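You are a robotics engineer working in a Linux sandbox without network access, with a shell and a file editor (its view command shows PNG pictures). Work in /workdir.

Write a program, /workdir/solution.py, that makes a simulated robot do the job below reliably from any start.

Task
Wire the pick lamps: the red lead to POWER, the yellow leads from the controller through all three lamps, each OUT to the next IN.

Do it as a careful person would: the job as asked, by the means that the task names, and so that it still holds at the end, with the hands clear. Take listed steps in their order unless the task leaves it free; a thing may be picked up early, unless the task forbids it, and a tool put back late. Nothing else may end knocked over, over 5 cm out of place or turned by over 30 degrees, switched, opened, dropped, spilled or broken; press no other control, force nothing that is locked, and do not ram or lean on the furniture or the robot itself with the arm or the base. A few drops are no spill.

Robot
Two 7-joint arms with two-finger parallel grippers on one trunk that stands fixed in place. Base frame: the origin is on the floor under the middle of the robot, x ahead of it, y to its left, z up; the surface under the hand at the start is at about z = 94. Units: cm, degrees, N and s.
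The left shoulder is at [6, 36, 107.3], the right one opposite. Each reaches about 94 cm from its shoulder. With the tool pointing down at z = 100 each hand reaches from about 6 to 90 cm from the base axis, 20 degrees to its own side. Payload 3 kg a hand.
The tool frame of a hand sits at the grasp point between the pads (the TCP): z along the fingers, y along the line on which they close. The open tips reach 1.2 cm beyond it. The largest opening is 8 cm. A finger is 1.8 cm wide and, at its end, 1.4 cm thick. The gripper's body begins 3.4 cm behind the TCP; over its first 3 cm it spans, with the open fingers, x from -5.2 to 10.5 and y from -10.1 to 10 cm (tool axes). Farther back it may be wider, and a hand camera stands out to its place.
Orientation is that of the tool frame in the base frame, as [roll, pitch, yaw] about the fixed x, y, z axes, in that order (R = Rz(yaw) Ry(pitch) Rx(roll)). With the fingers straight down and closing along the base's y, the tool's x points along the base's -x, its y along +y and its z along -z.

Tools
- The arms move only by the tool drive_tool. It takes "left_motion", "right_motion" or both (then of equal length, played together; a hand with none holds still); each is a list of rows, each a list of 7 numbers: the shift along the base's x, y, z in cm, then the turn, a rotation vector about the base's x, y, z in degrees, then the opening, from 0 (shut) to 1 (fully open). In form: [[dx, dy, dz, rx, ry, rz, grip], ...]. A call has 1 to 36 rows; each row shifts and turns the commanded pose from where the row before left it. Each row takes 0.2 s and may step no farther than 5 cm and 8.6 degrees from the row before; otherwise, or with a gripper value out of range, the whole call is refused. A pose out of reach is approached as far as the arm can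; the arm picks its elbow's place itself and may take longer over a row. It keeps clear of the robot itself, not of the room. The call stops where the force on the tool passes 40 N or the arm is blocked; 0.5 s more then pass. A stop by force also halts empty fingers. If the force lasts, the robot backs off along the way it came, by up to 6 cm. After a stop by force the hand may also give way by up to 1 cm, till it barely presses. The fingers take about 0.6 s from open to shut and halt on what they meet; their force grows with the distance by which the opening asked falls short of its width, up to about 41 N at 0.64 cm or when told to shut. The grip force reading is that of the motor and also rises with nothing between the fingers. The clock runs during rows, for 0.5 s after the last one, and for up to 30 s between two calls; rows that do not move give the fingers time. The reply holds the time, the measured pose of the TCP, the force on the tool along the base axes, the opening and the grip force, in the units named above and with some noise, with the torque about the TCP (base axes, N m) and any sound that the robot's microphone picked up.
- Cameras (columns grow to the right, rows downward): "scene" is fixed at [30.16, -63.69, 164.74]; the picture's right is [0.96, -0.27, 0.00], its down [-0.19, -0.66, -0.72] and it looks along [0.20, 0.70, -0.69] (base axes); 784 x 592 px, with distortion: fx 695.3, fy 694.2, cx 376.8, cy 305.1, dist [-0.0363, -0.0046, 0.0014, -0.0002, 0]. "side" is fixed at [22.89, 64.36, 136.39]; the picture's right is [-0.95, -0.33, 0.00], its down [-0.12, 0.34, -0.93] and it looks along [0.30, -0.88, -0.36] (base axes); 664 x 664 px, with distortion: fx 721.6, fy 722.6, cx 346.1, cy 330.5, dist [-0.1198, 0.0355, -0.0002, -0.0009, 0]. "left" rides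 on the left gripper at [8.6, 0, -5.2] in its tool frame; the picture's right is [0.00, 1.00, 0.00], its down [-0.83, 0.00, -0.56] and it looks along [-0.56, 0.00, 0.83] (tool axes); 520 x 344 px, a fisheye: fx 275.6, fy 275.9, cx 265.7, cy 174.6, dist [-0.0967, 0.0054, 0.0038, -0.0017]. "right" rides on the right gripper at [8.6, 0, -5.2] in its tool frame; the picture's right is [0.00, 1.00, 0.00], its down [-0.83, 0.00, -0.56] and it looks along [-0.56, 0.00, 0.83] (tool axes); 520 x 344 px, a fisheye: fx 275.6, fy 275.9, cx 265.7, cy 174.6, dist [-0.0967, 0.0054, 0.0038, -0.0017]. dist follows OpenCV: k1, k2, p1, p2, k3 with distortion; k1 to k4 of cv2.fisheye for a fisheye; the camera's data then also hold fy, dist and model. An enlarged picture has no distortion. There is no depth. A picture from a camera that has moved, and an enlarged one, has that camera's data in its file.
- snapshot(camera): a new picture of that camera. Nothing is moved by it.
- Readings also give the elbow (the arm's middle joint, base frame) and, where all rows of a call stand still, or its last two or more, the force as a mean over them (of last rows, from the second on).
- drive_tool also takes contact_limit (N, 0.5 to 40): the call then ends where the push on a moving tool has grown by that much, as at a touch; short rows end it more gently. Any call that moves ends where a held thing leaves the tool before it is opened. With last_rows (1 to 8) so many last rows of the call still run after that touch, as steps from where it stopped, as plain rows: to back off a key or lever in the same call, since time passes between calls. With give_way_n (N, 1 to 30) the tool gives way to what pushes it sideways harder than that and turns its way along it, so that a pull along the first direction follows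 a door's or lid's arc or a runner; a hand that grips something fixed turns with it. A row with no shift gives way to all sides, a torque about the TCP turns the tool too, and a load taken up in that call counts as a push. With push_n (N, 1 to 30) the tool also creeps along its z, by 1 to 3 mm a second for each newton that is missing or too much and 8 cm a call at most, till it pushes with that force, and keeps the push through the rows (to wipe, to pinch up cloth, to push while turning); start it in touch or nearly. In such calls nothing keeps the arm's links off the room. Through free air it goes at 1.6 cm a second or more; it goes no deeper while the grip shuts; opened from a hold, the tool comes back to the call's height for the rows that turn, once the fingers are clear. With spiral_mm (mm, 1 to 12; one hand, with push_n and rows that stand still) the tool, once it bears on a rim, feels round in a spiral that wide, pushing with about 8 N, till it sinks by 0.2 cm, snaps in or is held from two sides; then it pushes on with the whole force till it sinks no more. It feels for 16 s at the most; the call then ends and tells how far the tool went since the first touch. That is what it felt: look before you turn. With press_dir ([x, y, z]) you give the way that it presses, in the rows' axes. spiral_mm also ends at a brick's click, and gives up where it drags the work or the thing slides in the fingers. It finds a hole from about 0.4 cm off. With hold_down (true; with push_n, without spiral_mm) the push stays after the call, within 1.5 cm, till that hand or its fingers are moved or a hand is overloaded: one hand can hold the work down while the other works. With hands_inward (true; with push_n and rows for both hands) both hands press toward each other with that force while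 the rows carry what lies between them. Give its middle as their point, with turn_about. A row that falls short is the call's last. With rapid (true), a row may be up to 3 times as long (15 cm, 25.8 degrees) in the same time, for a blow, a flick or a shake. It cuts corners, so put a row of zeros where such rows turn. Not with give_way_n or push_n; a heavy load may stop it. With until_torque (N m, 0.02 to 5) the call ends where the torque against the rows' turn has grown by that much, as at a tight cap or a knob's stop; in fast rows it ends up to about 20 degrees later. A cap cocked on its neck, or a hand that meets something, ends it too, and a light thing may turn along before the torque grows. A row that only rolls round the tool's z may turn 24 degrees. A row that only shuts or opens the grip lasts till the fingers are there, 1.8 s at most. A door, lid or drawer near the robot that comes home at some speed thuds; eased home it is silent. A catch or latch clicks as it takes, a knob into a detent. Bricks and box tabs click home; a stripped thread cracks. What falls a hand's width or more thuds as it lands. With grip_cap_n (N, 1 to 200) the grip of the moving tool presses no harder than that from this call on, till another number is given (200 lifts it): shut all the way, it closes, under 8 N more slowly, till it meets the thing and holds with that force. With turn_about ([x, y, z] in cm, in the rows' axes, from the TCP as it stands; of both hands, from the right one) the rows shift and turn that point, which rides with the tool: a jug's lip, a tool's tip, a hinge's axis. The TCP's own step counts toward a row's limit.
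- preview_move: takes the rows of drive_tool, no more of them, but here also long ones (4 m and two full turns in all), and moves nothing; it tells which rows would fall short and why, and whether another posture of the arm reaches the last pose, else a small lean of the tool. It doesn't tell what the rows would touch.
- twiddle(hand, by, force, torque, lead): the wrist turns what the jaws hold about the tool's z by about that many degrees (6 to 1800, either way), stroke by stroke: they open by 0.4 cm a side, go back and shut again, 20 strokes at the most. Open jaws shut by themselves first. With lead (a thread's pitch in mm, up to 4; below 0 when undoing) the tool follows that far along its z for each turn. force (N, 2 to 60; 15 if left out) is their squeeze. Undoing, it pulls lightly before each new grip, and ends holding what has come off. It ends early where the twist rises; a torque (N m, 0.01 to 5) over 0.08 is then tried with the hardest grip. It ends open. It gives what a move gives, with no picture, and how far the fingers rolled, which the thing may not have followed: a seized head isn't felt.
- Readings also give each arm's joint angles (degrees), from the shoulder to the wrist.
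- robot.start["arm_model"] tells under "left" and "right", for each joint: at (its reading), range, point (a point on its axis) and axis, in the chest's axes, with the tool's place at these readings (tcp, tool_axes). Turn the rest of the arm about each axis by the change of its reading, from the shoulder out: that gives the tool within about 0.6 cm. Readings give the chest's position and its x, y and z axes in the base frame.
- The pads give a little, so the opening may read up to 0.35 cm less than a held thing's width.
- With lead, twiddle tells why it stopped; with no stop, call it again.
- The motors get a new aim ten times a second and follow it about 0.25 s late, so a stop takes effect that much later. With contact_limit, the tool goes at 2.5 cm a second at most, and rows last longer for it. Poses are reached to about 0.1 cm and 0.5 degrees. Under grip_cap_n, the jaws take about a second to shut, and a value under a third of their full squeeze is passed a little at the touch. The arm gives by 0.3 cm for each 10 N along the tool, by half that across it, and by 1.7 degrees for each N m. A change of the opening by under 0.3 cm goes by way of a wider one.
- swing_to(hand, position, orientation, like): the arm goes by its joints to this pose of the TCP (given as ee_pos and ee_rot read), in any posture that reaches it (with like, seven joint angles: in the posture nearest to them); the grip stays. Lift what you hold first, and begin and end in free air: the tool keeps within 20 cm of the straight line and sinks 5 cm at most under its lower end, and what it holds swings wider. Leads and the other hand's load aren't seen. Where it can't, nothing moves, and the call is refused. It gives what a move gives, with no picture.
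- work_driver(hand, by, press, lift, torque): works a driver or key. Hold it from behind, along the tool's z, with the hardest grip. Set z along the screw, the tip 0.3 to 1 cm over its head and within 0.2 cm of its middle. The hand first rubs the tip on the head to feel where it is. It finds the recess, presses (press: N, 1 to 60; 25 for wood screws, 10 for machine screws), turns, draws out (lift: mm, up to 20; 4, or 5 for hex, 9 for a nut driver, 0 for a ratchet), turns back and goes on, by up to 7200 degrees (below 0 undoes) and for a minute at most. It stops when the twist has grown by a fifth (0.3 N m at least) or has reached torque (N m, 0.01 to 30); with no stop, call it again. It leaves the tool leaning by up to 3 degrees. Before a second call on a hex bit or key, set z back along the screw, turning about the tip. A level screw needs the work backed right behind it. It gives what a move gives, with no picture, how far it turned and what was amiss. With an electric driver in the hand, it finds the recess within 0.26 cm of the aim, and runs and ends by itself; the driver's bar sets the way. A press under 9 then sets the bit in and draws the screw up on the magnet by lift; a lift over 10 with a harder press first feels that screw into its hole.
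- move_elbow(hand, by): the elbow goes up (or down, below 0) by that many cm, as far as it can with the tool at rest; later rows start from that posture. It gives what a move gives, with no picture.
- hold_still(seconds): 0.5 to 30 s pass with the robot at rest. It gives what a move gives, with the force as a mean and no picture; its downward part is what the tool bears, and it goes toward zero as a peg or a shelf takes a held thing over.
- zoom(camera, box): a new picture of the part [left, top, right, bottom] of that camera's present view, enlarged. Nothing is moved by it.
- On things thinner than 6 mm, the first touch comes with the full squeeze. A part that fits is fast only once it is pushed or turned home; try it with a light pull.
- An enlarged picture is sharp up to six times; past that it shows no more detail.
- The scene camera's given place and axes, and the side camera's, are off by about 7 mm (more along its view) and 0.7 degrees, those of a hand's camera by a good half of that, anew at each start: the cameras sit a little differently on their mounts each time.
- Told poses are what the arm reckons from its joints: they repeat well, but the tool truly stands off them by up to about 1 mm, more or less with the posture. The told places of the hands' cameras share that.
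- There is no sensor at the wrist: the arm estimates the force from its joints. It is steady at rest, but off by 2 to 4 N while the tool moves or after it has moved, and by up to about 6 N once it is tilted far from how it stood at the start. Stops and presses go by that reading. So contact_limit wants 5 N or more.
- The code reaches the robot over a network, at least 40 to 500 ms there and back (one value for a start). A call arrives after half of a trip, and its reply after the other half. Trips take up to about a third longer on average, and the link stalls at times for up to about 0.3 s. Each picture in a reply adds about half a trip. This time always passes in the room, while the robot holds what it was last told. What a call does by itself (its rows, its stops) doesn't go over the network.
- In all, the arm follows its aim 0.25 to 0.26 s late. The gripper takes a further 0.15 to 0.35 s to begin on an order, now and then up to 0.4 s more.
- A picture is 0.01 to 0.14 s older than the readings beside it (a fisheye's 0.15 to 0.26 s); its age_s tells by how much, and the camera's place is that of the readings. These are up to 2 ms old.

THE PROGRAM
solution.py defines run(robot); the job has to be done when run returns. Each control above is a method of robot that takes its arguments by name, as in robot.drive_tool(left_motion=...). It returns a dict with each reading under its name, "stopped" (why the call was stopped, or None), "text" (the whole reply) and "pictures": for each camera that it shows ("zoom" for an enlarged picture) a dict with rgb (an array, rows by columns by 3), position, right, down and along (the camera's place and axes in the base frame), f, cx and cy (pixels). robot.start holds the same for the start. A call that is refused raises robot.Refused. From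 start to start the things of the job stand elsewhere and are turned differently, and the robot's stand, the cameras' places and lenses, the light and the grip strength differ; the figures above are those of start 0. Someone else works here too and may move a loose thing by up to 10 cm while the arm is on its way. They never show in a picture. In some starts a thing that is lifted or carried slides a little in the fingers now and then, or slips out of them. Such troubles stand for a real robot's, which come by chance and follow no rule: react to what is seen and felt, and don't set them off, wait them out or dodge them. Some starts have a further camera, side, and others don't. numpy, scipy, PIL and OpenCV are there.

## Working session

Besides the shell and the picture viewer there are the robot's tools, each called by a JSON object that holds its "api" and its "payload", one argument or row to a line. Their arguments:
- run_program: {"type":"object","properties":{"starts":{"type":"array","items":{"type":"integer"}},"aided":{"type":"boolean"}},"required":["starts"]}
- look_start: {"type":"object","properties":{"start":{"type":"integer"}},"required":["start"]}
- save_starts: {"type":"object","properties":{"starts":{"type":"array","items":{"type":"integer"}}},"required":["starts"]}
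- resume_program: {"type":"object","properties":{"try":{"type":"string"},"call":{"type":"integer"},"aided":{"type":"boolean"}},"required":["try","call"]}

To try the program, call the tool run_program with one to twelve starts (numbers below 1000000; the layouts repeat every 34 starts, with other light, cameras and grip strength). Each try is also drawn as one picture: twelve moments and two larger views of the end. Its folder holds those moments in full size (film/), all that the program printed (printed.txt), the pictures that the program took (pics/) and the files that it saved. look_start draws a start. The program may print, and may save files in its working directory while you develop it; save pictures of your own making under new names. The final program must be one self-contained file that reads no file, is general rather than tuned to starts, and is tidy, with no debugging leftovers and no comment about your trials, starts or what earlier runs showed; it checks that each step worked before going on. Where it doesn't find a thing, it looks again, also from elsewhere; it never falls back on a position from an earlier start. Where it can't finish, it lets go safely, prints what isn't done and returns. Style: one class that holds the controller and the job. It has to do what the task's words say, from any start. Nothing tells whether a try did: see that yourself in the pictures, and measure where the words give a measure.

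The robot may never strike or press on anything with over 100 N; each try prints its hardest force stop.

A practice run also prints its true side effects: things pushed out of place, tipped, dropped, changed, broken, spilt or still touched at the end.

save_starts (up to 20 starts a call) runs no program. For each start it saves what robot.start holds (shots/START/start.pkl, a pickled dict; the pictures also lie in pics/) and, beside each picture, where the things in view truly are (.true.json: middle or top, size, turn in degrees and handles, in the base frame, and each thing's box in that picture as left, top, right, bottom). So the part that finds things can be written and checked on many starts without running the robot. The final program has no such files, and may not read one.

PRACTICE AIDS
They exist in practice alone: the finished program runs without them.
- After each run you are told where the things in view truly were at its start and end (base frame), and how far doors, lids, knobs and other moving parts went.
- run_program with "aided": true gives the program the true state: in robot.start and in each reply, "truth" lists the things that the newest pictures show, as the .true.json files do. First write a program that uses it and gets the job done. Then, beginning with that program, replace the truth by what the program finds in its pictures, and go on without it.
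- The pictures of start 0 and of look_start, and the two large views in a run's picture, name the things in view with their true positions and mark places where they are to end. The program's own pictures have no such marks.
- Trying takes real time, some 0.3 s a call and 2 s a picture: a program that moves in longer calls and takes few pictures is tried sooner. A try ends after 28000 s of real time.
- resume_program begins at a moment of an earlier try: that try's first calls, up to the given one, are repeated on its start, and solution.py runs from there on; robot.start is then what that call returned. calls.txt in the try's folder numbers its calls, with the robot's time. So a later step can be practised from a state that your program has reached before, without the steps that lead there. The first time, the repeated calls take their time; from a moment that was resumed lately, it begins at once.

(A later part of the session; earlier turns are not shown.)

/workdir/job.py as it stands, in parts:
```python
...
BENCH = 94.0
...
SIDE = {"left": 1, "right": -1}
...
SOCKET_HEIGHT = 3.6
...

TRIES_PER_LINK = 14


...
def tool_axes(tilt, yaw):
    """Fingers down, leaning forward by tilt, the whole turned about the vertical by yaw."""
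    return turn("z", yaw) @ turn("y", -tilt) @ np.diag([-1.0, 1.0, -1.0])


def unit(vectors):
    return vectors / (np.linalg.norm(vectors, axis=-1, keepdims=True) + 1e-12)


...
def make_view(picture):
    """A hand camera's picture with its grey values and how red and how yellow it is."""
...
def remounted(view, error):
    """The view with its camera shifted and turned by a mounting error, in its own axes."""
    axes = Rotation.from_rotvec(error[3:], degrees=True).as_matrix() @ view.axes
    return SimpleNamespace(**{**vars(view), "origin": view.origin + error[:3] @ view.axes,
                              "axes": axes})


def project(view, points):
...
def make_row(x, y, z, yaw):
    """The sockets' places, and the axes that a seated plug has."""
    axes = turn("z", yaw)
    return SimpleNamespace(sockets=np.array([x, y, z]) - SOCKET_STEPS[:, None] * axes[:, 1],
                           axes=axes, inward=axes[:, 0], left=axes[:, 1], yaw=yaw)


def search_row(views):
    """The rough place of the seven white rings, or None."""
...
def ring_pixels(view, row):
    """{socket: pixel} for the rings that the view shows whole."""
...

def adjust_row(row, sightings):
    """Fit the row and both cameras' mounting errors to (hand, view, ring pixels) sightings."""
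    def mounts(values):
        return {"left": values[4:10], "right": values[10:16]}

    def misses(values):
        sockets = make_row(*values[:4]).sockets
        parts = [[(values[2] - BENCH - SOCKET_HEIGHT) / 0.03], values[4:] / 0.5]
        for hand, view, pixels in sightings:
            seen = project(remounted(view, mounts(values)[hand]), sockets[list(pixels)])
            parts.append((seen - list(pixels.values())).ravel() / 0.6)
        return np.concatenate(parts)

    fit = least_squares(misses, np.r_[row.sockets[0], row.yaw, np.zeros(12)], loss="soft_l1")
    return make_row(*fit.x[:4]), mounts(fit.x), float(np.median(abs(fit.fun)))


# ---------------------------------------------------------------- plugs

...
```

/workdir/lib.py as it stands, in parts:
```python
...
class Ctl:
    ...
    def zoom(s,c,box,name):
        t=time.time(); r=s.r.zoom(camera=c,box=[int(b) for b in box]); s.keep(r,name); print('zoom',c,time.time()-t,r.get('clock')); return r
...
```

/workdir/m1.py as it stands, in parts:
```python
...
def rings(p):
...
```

View /workdir/start0/pics/000_scene.png

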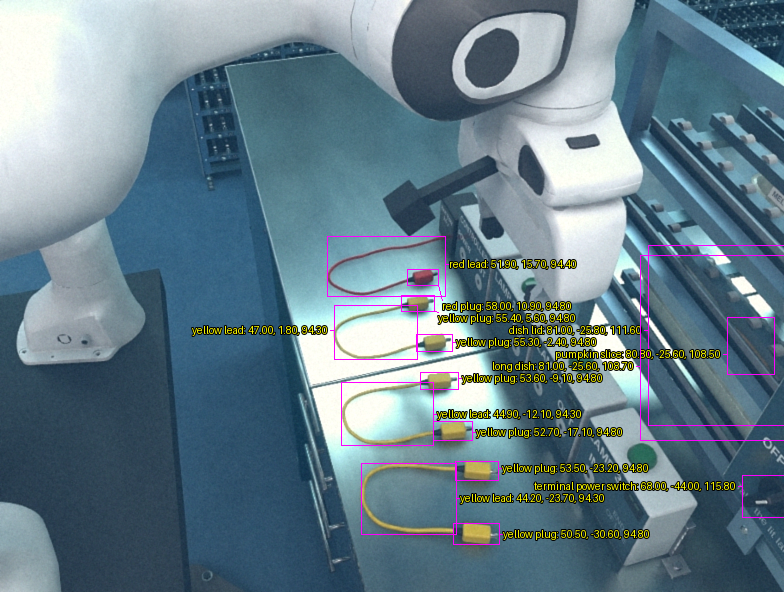

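```bash
cd /workdir && cat runs/010_start0/log.txt | cut -c1-260 | head -60; python3 -c "
import json
t=json.load(open('shots/0/pics/000_scene.true.json'))
print(json.dumps(t)[:3000])"
```

```text
go right [ 42. -40. 125.] -> [42.0, -40.03, 124.96] rot [179.9, 0.0, 179.9] F [-0.9, 1.1, -0.3] M [-0.23, -0.18, 0.1] op 7.99 gf 0.1 t 2.1 stop None wall 2.1 pics []
go left [ 57.3   10.85 101.62] -> [57.26, 10.8, 101.57] rot [179.6, 30.0, -176.2] F [-0.3, 2.0, -1.8] M [-0.23, -0.13, -0.34] op 2.66 gf 0.0 t 4.8 stop None wall 2.5 pics []
go left [57.3  10.85 95.62] -> [57.29, 10.87, 95.57] rot [179.6, 29.9, -176.3] F [0.4, 2.1, -0.9] M [-0.29, -0.04, -0.23] op 2.66 gf 0.1 t 6.5 stop None wall 2.1 pics []
zoom left 3.0126571655273438 None
go left [57.3  10.85 95.62] -> [57.3, 10.87, 95.58] rot [179.6, 29.9, -176.3] F [0.1, 2.4, -0.7] M [-0.31, -0.07, -0.25] op 1.53 gf 41.0 t 9.4 stop None wall 3.4 pics []
zoom left 2.0412869453430176 None
go left [57.3  10.85 98.32] -> [57.31, 10.9, 98.27] rot [179.6, 29.9, -176.3] F [-0.1, 1.4, -2.4] M [-0.14, -0.31, -0.28] op 1.53 gf 40.8 t 11.5 stop None wall 3.7 pics []
go left [59.55 11.15 98.32] -> [59.5, 11.18, 98.28] rot [-179.9, 30.2, -179.9] F [-0.5, 0.5, -0.8] M [-0.19, -0.01, -0.1] op 1.53 gf 41.2 t 13.2 stop None wall 3.5 pics []
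snap left 2.8340389728546143 None
zoom left 1.9642283916473389 None
zoom side 2.3278391361236572 None
go left [60.75 11.15 98.32] -> [60.73, 11.16, 98.27] rot [-179.9, 30.2, -179.9] F [-0.6, 2.1, -1.1] M [-0.27, -0.07, -0.28] op 1.53 gf 41.1 t 16.5 stop None wall 3.0 pics []
go left [60.85 11.15 98.32] -> [60.83, 11.17, 98.25] rot [-179.9, 30.2, -179.8] F [-0.4, 1.5, -1.3] M [-0.2, -0.01, -0.22] op 1.53 gf 40.7 t 18.0 stop None wall 2.6 pics []
go left [60.95 11.15 98.32] -> [60.94, 11.15, 98.27] rot [-179.9, 30.2, -179.8] F [-0.2, 1.3, -1.5] M [-0.16, -0.04, -0.22] op 1.53 gf 40.9 t 19.5 stop None wall 2.6 pics []
go left [61.05 11.15 98.32] -> [61.05, 11.19, 98.27] rot [-179.9, 30.2, -179.8] F [-1.4, 1.7, -1.0] M [-0.19, -0.14, -0.23] op 1.53 gf 41.6 t 21.0 stop None wall 3.5 pics []
go left [61.15 11.15 98.32] -> [61.14, 11.16, 98.31] rot [-179.9, 30.2, -179.8] F [-3.2, 2.9, 2.6] M [-0.2, -0.31, -0.16] op 1.53 gf 41.0 t 22.4 stop None wall 3.2 pics []
go left [61.25 11.15 98.32] -> [61.19, 11.17, 98.31] rot [180.0, 30.2, -179.8] F [-1.3, 2.1, 0.1] M [-0.16, -0.16, -0.19] op 1.53 gf 40.9 t 23.9 stop None wall 3.5 pics []
go left [61.35 11.15 98.32] -> [61.26, 11.18, 98.35] rot [180.0, 30.1, -179.8] F [-2.6, 2.4, -1.0] M [-0.2, -0.14, -0.15] op 1.53 gf 41.1 t 25.4 stop None wall 2.4 pics []
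go left [61.45 11.15 98.32] -> [61.36, 11.15, 98.34] rot [180.0, 30.1, -179.8] F [-3.5, 3.8, -0.6] M [-0.29, -0.06, -0.17] op 1.53 gf 41.0 t 26.9 stop None wall 4.0 pics []
go left [61.55 11.15 98.32] -> [61.41, 11.18, 98.33] rot [180.0, 30.1, -179.8] F [-4.8, 3.8, -0.3] M [-0.29, -0.05, -0.19] op 1.53 gf 40.3 t 28.4 stop None wall 2.6 pics []
go left [61.65 11.15 98.32] -> [61.48, 11.16, 98.32] rot [180.0, 30.1, -179.9] F [-5.3, 2.8, -0.1] M [-0.34, -0.04, -0.25] op 1.53 gf 40.9 t 30.0 stop None wall 2.7 pics []
go left [61.75 11.15 98.32] -> [61.51, 11.17, 98.32] rot [179.9, 30.0, 179.9] F [-6.4, 2.6, 0.3] M [-0.3, -0.02, -0.24] op 1.53 gf 40.9 t 31.4 stop None wall 2.7 pics []
go left [61.85 11.15 98.32] -> [61.58, 11.16, 98.35] rot [179.8, 30.0, 179.9] F [-8.0, 2.8, 0.6] M [-0.22, 0.02, -0.18] op 1.53 gf 40.8 t 32.9 stop None wall 3.7 pics []
go left [61.95 11.15 98.32] -> [61.61, 11.16, 98.35] rot [179.8, 29.9, 179.9] F [-9.0, 3.1, 0.7] M [-0.23, 0.05, -0.21] op 1.53 gf 41.2 t 34.5 stop None wall 2.3 pics []
go left [62.05 11.15 98.32] -> [61.66, 11.18, 98.37] rot [179.8, 29.9, -180.0] F [-11.3, 3.3, 0.4] M [-0.15, 0.04, -0.16] op 1.53 gf 41.0 t 36.0 stop None wall 2.8 pics []
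go left [62.15 11.15 98.32] -> [61.82, 11.17, 98.34] rot [179.8, 30.0, 180.0] F [-9.3, 3.6, 1.5] M [-0.12, -0.07, -0.21] op 1.53 gf 40.4 t 37.5 stop None wall 3.1 pics []
go left [62.25 11.15 98.32] -> [62.02, 11.19, 98.34] rot [179.8, 30.0, 180.0] F [-9.4, 3.5, 1.1] M [-0.13, -0.09, -0.17] op 1.53 gf 41.1 t 38.9 stop None wall 4.3 pics []
go left [62.35 11.15 98.32] -> [62.07, 11.19, 98.35] rot [179.8, 29.9, -180.0] F [-9.7, 3.1, -0.3] M [-0.18, -0.04, -0.19] op 1.53 gf 40.8 t 40.5 stop None wall 2.9 pics []
right_grasp_force: 0.0
right_joint angles: [1.3, -34.6, -5.3, 125.3, -3.1, 89.3, -2.9]
right_elbow: [-5.19, -37.0, 137.99]
left joints allow a turn about the tool's z of: [280.0, -60.0]
chest position: [-0.02, 0.0, 107.29]
chest axes: [[1.0, 0.0, 0.0003], [0.0, 1.0, -0.0001], [-0.0003, 0.0001, 1.0]]
zoom side 2.2099521160125732 None
snap scene 2.765620470046997 None
  T red plug [62.8, 11.2, 97.6] -90.0 91 [96.8, 98.4]
  T yellow plug [55.4, 5.6, 94.8] -91.0 90 [94.0, 95.6]
  T yellow plug [55.3, -2.4, 94.8] -91.0 90 [94.0, 95.6]
  T yellow plug [53.6, -9.1, 94.8] -97.0 90 [94.0, 95.6]
  T yellow plug [52.7, -17.1, 94.8] -97.0 90 [94.0, 95.6]
  T yellow plug [53.5, -23.2, 94.8] -112.0 90 [94.0, 95.6]
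  T yellow plug [50.5, -30.6, 94.8] -112.0 90 [94.0, 95.6]
go left [62.25 11.15 98.32] -> [62.07, 11.19, 98.34] rot [179.8, 30.1, -180.0] F [-8.1, 4.7, 1.1] M [-0.24, -0.08, -0.18] op 1.53 gf 40.8 t 43.1 stop None wall 2.6 pics []
go left [62.15 11.15 98.32] -> [62.07, 11.19, 98.35] rot [179.8, 30.0, 180.0] F [-4.6, 3.1, -1.0] M [-0.24, -0.05, -0.22] op 1.53 gf 40.8 t 44.7 stop None wall 2.4 pics []
go left [62.05 11.15 98.32] -> [62.07, 11.19, 98.34] rot [180.0, 30.2, -180.0] F [-0.8, 2.1, 1.8] M [-0.2, -0.16, -0.26] op 1.53 gf 40.2 t 46.2 stop None wall 2.4 pics []
go left [61.95 11.15 98.32] -> [62.07, 11.2, 98.34] rot [180.0, 30.2, -180.0] F [3.2, 0.7, 0.1] M [-0.23, -0.13, -0.31] op 1.53 gf 41.3 t 47.7 stop None wall 2.6 pics []
go left [61.85 11.15 98.32] -> [62.07, 11.19, 98.33] rot [180.0, 30.2, -179.9] F [6.8, 1.1, 0.2] M [-0.23, -0.13, -0.3] op 1.53 gf 41.1 t 49.2 stop None wall 3.7 pics []
go left [61.75 11.15 98.32] -> [62.01, 11.2, 98.33] rot [-179.9, 30.3, -179.9] F [8.1, 0.5, 0.1] M [-0.23, -0.12, -0.33] op 1.53 gf 41.1 t 50.7 stop None wall 2.9 pics []
go left [61.65 11.15 98.32] -> [61.87, 11.19, 98.32] rot [-179.9, 30.3, -179.9] F [9.0, 0.5, 0.4] M [-0.23, -0.11, -0.29] op 1.53 gf 41.5 t 52.2 stop None wall 3.2 pics []
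go left [62.35 11.15 98.32] -> [62.01, 11.16, 98.33] rot [179.8, 30.0, 180.0] F [-8.1, 2.9, 2.1] M [-0.15, 0.01, -0.13] op 1.53 gf 41.1 t 53.6 stop None wall 2.8 pics []
go left [62.35 11.15 98.32] -> [62.01, 11.17, 98.33] rot [180.0, 30.1, -180.0] F [0.0, 0.9, -0.5] M [-0.1, -0.02, -0.21] op 2.62 gf 0.1 t 55.8 stop None wall 4.4 pics []
go left [ 60.35  11.15 101.82] -> [60.33, 11.19, 101.67] rot [180.0, 30.1, -180.0] F [0.1, 1.3, -1.7] M [-0.17, -0.12, -0.2] op 2.62 gf 0.1 t 57.1 stop None wall 1.5 pics []
go left [ 54.35  11.15 109.82] -> [54.33, 11.14, 109.75] rot [-179.8, 0.0, 179.9] F [0.3, 0.6, -0.2] M [-0.12, 0.01, -0.06] op 2.62 gf 0.0 t 59.0 stop None wall 2.0 pics []
zoom side 2.8046977519989014 None
snap left 1.7815744876861572 None
snap scene 2.1481869220733643 None
  T red plug [62.7, 11.2, 97.6] -90.0 91 [96.7, 98.4]
  T yellow plug [55.4, 5.6, 94.8] -91.0 90 [94.0, 95.6]
  T yellow plug [55.3, -2.4, 94.8] -91.0 90 [94.0, 95.6]
{"time_s": 0.0, "things": [{"name": "red lead", "centre": [51.9, 15.7, 94.4], "corners": [[64.2, 18.8, 95.2], [64.2, 18.8, 95.2], [44.9, 16.7, 94.2], [46.5, 11.2, 94.2]], "top_z": 95.2, "box": [327, 236, 445, 296]}, {"name": "red plug", "centre": [58.0, 10.9, 94.8], "size": [1.6, 1.6, 5.0], "yaw": -86.0, "tilt": 90, "foot_top_z": [94.0, 95.6], "box": [407, 269, 438, 285]}, {"name": "yellow lead", "centre": [47.0, 1.8, 94.3], "corners": [[53.0, -2.4, 94.8], [53.2, 5.6, 94.8], [43.3, 4.6, 94.2], [43.8, -1.1, 94.2]], "top_z": 94.8, "box": [334, 305, 417, 359]}, {"name": "yellow plug", "centre": [55.4, 5.6, 94.8], "size": [1.6, 1.6, 5.0], "yaw": -91.0, "tilt": 90, "foot_top_z": [94.0, 95.6], "box": [401, 295, 434, 311]}, {"name": "yellow plug", "centre": [55.3, -2.4, 94.8], "size": [1.6, 1.6, 5.0], "yaw": -91.0, "tilt": 90, "foot_top_z":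 [94.0, 95.6], "box": [416, 334, 452, 351]}, {"name": "yellow lead", "centre": [44.9, -12.1, 94.3], "corners": [[51.4, -8.9, 94.8], [41.5, -8.9, 94.2], [41.4, -14.6, 94.2], [50.4, -16.8, 94.8]], "top_z": 94.8, "box": [341, 382, 433, 445]}, {"name": "yellow plug", "centre": [53.6, -9.1, 94.8], "size": [1.6, 1.6, 5.0], "yaw": -97.0, "tilt": 90, "foot_top_z": [94.0, 95.6], "box": [420, 372, 458, 389]}, {"name": "yellow plug", "centre": [52.7, -17.1, 94.8], "size": [1.6, 1.6, 5.0], "yaw": -97.0, "tilt": 90, "foot_top_z": [94.0, 95.6], "box": [433, 421, 472, 440]}, {"name": "yellow lead", "centre": [44.2, -23.7, 94.3], "corners": [[51.4, -22.3, 94.8], [41.8, -19.8, 94.2], [40.2, -25.3, 94.2], [48.4, -29.7, 94.8]], "top_z": 94.8, "box": [361, 463, 456, 534]}, {"name": "yellow plug", "centre": [53.5, -23.2, 94.8], "size": [1.6, 1.6, 5.0], "yaw": -112.0, "tilt": 90, "foot_top_z": [94.0, 95.6], "box": [455, 461, 498, 480]}, {"name": "yellow plug", "centre": [50.5, -30.6, 94.8], "size": [1.6, 1.6, 5.0], "yaw": -112.0, "tilt": 90, "foot_top_z": [94.0, 95.6], "box": [453, 523, 499, 544]}, {"name": "terminal power switch", "centre": [68.0, -44.0, 115.8], "handles": [[67.4, -44.0, 115.8]], "moves": "turns", "axis": [1.0, 0.0, 0.0], "pivot": [68.8, -44.0, 115.8], "now": 30.0, "shut_open": [-30.0, 30.0], "box": [742, 475, 791, 517]}, {"name": "dish lid", "centre": [81.0, -25.8, 111.6], "size": [29.3, 9.7, 2.1], "yaw": -90.0, "tilt": 4, "foot_top_z": [109.6, 113.5], "box": [648, 245, 791, 425]}, {"name": "pumpkin slice", "centre": [80.8, -25.6, 108.5], "size": [17.4, 5.1, 2.4], "yaw": -90.0, "tilt": 4, "foot_top_z": [106.8, 110.3], "box": [727, 317, 774, 374]}, {"name": "next order key", "centre": [68.4, -52.5, 116.2], "handles": [[68.1, -52.5, 116.2]], "moves": "slides", "axis": [1.0, 0.0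, 0.0], "now": -0.0, "shut_open": [0.0, 0.3]}, {"name": "long dish", "centre": [81.0, -25.6, 108.7], "size": [29.5, 9.8, 3.6], "yaw": -90.0, "tilt": 4, "foot_top_z": [106.0, 111.4], "box": [640, 255, 792, 440]}]}
```

```bash
cd /workdir && cp job.py job_v0.py && python3 - <<'EOF'
s=open('job.py').read()
old=s[s.index('def adjust_row'):s.index('# ---------------------------------------------------------------- plugs')]
new='''def adjust_row(row, sightings):
    """Fit the row and one camera's mounting error to (view, ring pixels) sightings."""
    def misses(values):
        sockets = make_row(*values[:4]).sockets
        parts = [[(values[2] - BENCH - SOCKET_HEIGHT) / 0.03], values[4:] / 0.5]
        for view, pixels in sightings:
            seen = project(remounted(view, values[4:]), sockets[list(pixels)])
            parts.append((seen - list(pixels.values())).ravel() / 0.6)
        return np.concatenate(parts)

    fit = least_squares(misses, np.r_[row.sockets[0], row.yaw, np.zeros(6)], loss="soft_l1")
    return make_row(*fit.x[:4]), fit.x[4:], float(np.median(abs(fit.fun)))


'''
s=s.replace(old,new)
s+='''

# ---------------------------------------------------------------- the robot

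class LampWiring:
    """Drives the arms, one at a time, and does the job."""

    def __init__(self, robot):
        self.robot = robot
        self.reading = robot.start
        self.opening = dict.fromkeys(SIDE, FULL_OPENING)
        self.calibration = {}
        self.hand = None
        self.row = None
        self.mount = np.zeros(6)

    # ---- controller

    def sensed(self, name):
        return np.array(self.reading[f"{self.hand}_{name}"], float)

    def pose(self):
        axes = Rotation.from_euler("xyz", self.sensed("ee_rot"), degrees=True).as_matrix()
        return self.sensed("ee_pos"), axes

    def drive(self, shift=(0, 0, 0), spin=(0, 0, 0), step=4.0, rest=0, **options):
        """Shift and turn the working hand in even rows. False if the call was stopped."""
        count = int(np.ceil(max(1, np.linalg.norm(shift) / step, np.linalg.norm(spin) / 7.5)))
        count = min(count, MOST_ROWS - rest)
        grip = self.opening[self.hand] / FULL_OPENING
        row = (np.r_[shift, spin] / count).tolist() + [grip]
        rows = [row] * count + [[0.0] * 6 + [grip]] * rest
        self.reading = self.robot.drive_tool(**{f"{self.hand}_motion": rows}, **options)
        return self.reading["stopped"] is None

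    def move(self, position, axes, **options):
        """Go straight to a pose. False if the hand was stopped or did not get there."""
        here, facing = self.pose()
        free = self.drive(position - here, turn_between(facing, axes), **options)
        here, facing = self.pose()
        return (free and np.linalg.norm(position - here) < 0.6
                and np.linalg.norm(turn_between(facing, axes)) < 3)

    def set_jaws(self, opening):
        self.opening[self.hand] = opening
        self.drive(rest=1)

    def look(self, box=None):
        """A new view of the working hand's camera, or of a part of its picture."""
        if box is None:
            picture = self.robot.snapshot(camera=self.hand)["pictures"][self.hand]
        else:
            picture = self.robot.zoom(camera=self.hand, box=box)["pictures"]["zoom"]
        return remounted(make_view(picture), self.mount)

    def park(self):
        """Take the working hand up and away to its own side."""
        here, facing = self.pose()
        if here[2] < TRAVEL_HEIGHT - 8:
            self.move(np.r_[here[:2], TRAVEL_HEIGHT - 6], facing)
        self.move(np.array([38.0, 42.0 * SIDE[self.hand], TRAVEL_HEIGHT + 4]), tool_axes(0, 0))

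    def before_row(self, back, y, z):
        """The place that far in front of the boxes' face."""
        row = self.row
        face = row.sockets[0] + row.left * (y - row.sockets[0][1]) / row.left[1]
        return np.r_[(face - back * row.inward)[:2], z]

    # ---- finding things

    def find_row(self):
        """Find the sockets roughly, from the start's pictures or else from other places."""
        self.row = search_row([make_view(self.robot.start["pictures"][hand]) for hand in SIDE])
        for self.hand in SIDE:
            self.park()
        for x, y, tilt in ((44, 10, 10), (50, 0, 10), (38, 0, 0), (50, 20, 20)):
            if self.row is not None:
                break
            views = []
            for self.hand in SIDE:
                self.move(np.array([x, y * SIDE[self.hand], TRAVEL_HEIGHT]), tool_axes(tilt, 0), rest=2)
                views.append(self.look())
                self.park()
            self.row = search_row(views)
        return self.row is not None

    def calibrate(self):
        """Measure the row, and how this hand's camera is mounted, by the sockets' rings."""
        self.mount = np.zeros(6)
        sightings = []
        for aside in (8, 2, 14):
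            middle = self.row.sockets[3][1] + aside * SIDE[self.hand]
            self.move(self.before_row(16, middle, TRAVEL_HEIGHT - 6), tool_axes(0, self.row.yaw))
            for back, y, z, tilt, yaw in RING_VIEWS:
                self.move(self.before_row(back, middle + y, BENCH + z),
                          tool_axes(tilt, self.row.yaw + yaw), rest=2)
                view = self.look()
                pixels = ring_pixels(view, self.row)
                if pixels:
                    sightings.append((view, pixels))
            self.move(self.before_row(16, middle, TRAVEL_HEIGHT - 6), tool_axes(0, self.row.yaw))
            if sum(len(pixels) >= 2 for _, pixels in sightings) >= len(RING_VIEWS):
                row, mount, miss = adjust_row(self.row, sightings)
                if miss < 1.5:
                    self.calibration[self.hand] = row, mount
                    return

    def use(self, hand):
        """Make this the working hand, with the other one out of its way."""
        if hand != self.hand:
            self.park()
            self.hand = hand
        if hand not in self.calibration:
            self.calibrate()
        if hand in self.calibration:
            self.row, self.mount = self.calibration[hand]
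        return hand in self.calibration

    def survey(self, y, attempt=0):
        """The plugs and cables around y, from two views that differ with each attempt."""
        back, aside, height = SURVEY_PLACES[attempt % len(SURVEY_PLACES)]
        side = SIDE[self.hand]
        inner = side * max(side * y - 8, -1) + aside
        here = self.pose()[0]
        views = []
        for place in sorted((inner, inner + 16 * side), key=lambda place: abs(place - here[1])):
            self.move(self.before_row(back, place, height), tool_axes(-14, self.row.yaw), rest=2)
            views.append(self.look())
        return views
'''
s=s.replace('''TRIES_PER_LINK = 14
''','''FULL_OPENING = 8.0
MOST_ROWS = 36
TRAVEL_HEIGHT = 120.0

# Where the hand stands to see the rings: back from the face, aside, above the bench, tilt, yaw.
RING_VIEWS = ((12, 0, 9, 0, 0), (14, -5, 9, 24, 35), (14, 5, 9, 24, -35), (7, 0, 7, 24, 0))
# Where it stands to see the leads: back from the face, aside, height.
SURVEY_PLACES = ((15, 0, 120), (11, 5, 116), (19, -5, 123), (15, -9, 117), (15, 9, 125))

TRIES_PER_LINK = 14
''')
s=s.replace('''def unit(vectors):''','''def turn_between(axes, wanted):
    return Rotation.from_matrix(wanted @ axes.T).as_rotvec(degrees=True)


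def unit(vectors):''')
open('job.py','w').write(s)
EOF
cat > dev.py <<'EOF'
"""Development wrapper: logs every call and keeps the replies for replay."""
import sys,os,pickle,time,shutil,traceback,numpy as np
sys.path.insert(0,'/workdir')
def plain(r):
    d={k:v for k,v in r.items() if k!='pictures'}
    d['pictures']={c:dict(p) for c,p in r.get('pictures',{}).items() if c in('left','right','zoom')}
    return d
class Proxy:
    def __init__(s,robot):
        s.r=robot; s.start=robot.start; s.Refused=robot.Refused; s.n=0
        s.f=open('replies.pkl','wb'); pickle.dump(('start',{},plain(robot.start)),s.f); s.t=time.process_time()
    def __getattr__(s,name):
        def call(**kw):
            cpu=time.process_time()-s.t
            s.n+=1
            try: r=getattr(s.r,name)(**kw)
            except s.Refused as e:
                print(f'#{s.n} {name} REFUSED {e}'); raise
            pickle.dump((name,kw,plain(r)),s.f); s.f.flush()
            who=sys._getframe(1)
            while who.f_code.co_name in('drive','move','look','set_jaws'): who=who.f_back
            who=who.f_code.co_name
            if name=='drive_tool':
                h='left' if 'left_motion' in kw else 'right'; rows=np.array(kw[h+'_motion'])
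                o={k:v for k,v in kw.items() if 'motion' not in k}
                print(f"#{s.n} {who} {h[0]} d{rows[:,:3].sum(0).round(2).tolist()} {o or ''}-> {r[h+'_ee_pos']} {r[h+'_ee_rot']} F{r[h+'_ft_force']} op {r[h+'_opening']} t{r['clock']}"+(f" STOP {r['stopped']}" if r['stopped'] else '')+(f' cpu {cpu:.1f}' if cpu>1 else ''))
                extra=[l for l in r['text'].split('\n') if not l.startswith(('left','right','chest','clock')) and l.strip()]
                if extra: print('     TEXT',' | '.join(extra)[:400])
            else: print(f"#{s.n} {who} {name} {kw}"+(f' cpu {cpu:.1f}' if cpu>1 else ''))
            s.t=time.process_time()
            return r
        return call
def load(d):
    out=[]
    with open(d+'/replies.pkl','rb') as f:
        while True:
            try: out.append(pickle.load(f))
            except EOFError: return out
class Replay:
    class Refused(Exception): pass
    def __init__(s,d): s.log=load(d); s.start=s.log[0][2]; s.n=0
    def __getattr__(s,name):
        def call(**kw):
            s.n+=1
            if s.n>=len(s.log): raise EOFError('end of the recording')
            if s.log[s.n][0]!=name: raise EOFError(f'call {s.n}: {name} instead of {s.log[s.n][0]}')
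            return s.log[s.n][2]
        return call
def run(robot,fn):
    out=sys.stdout; sys.stdout=open('log.txt','w',buffering=1); shutil.copy('/workdir/job.py','job_used.py')
    t=time.time()
    try: fn(Proxy(robot))
    except Exception:
        traceback.print_exc(file=sys.stdout); print('CRASH',file=out)
    print('wall',round(time.time()-t)); sys.stdout.close(); sys.stdout=out
EOF
cat > solution.py <<'EOF'
import sys
sys.path.insert(0,'/workdir')
import dev, job, pickle
def main(robot):
    j=job.LampWiring(robot); j.find_row(); out=[]
    for hand,k in (('right',5),('left',1)):
        j.use(hand); print(hand,j.row.sockets[0].round(2),round(j.row.yaw,2),j.mount.round(2))
        j.survey(j.row.sockets[k:k+2,1].mean())
def run(robot): dev.run(robot,main)
EOF
python3 - <<'EOF'
import pickle,time
from job import *
for n in range(34):
    s=pickle.load(open(f'shots/{n}/start.pkl','rb')); r=search_row([make_view(s['pictures'][h]) for h in SIDE])
    print(n,None if r is None else (r.sockets[0][:2].tolist(),float(r.yaw)),end='; ')
EOF
```

```text
0 ([64.0, 11.0], 0.0); 1 ([64.25, 16.25], 0.0); 2 ([59.0, 21.0], 0.0); 3 ([69.5, 21.75], 0.0); 4 ([64.75, 21.5], 0.0); 5 ([59.75, 11.0], 0.0); 6 ([74.0, 26.5], 0.0); 7 ([64.25, 20.75], 0.0); 8 ([64.0, 21.25], 0.0); 9 ([69.0, 16.5], 0.0); 10 ([64.25, 11.75], 0.0); 11 ([69.25, 6.25], 0.0); 12 ([70.0, 16.0], 0.0); 13 ([64.25, 16.25], 0.0); 14 ([58.5, 11.5], 0.0); 15 ([64.0, 6.25], 0.0); 16 ([69.25, 11.25], 0.0); 17 ([74.25, 21.25], 0.0); 18 ([64.5, 6.0], 0.0); 19 ([69.25, 20.75], 0.0); 20 ([64.25, 21.25], 0.0); 21 ([59.25, 12.0], 0.0); 22 ([59.0, 21.0], 0.0); 23 ([64.5, 6.5], 0.0); 24 ([74.0, 25.75], 0.0); 25 ([73.5, 16.25], 0.0); 26 ([69.25, 25.75], 0.0); 27 ([69.0, 25.75], 0.0); 28 ([74.25, 21.25], 0.0); 29 ([59.0, 15.75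], 0.0); 30 ([69.0, 11.0], 0.0); 31 ([69.0, 11.25], 0.0); 32 ([64.0, 16.5], 0.0); 33 ([69.25, 21.0], 0.0); 
```

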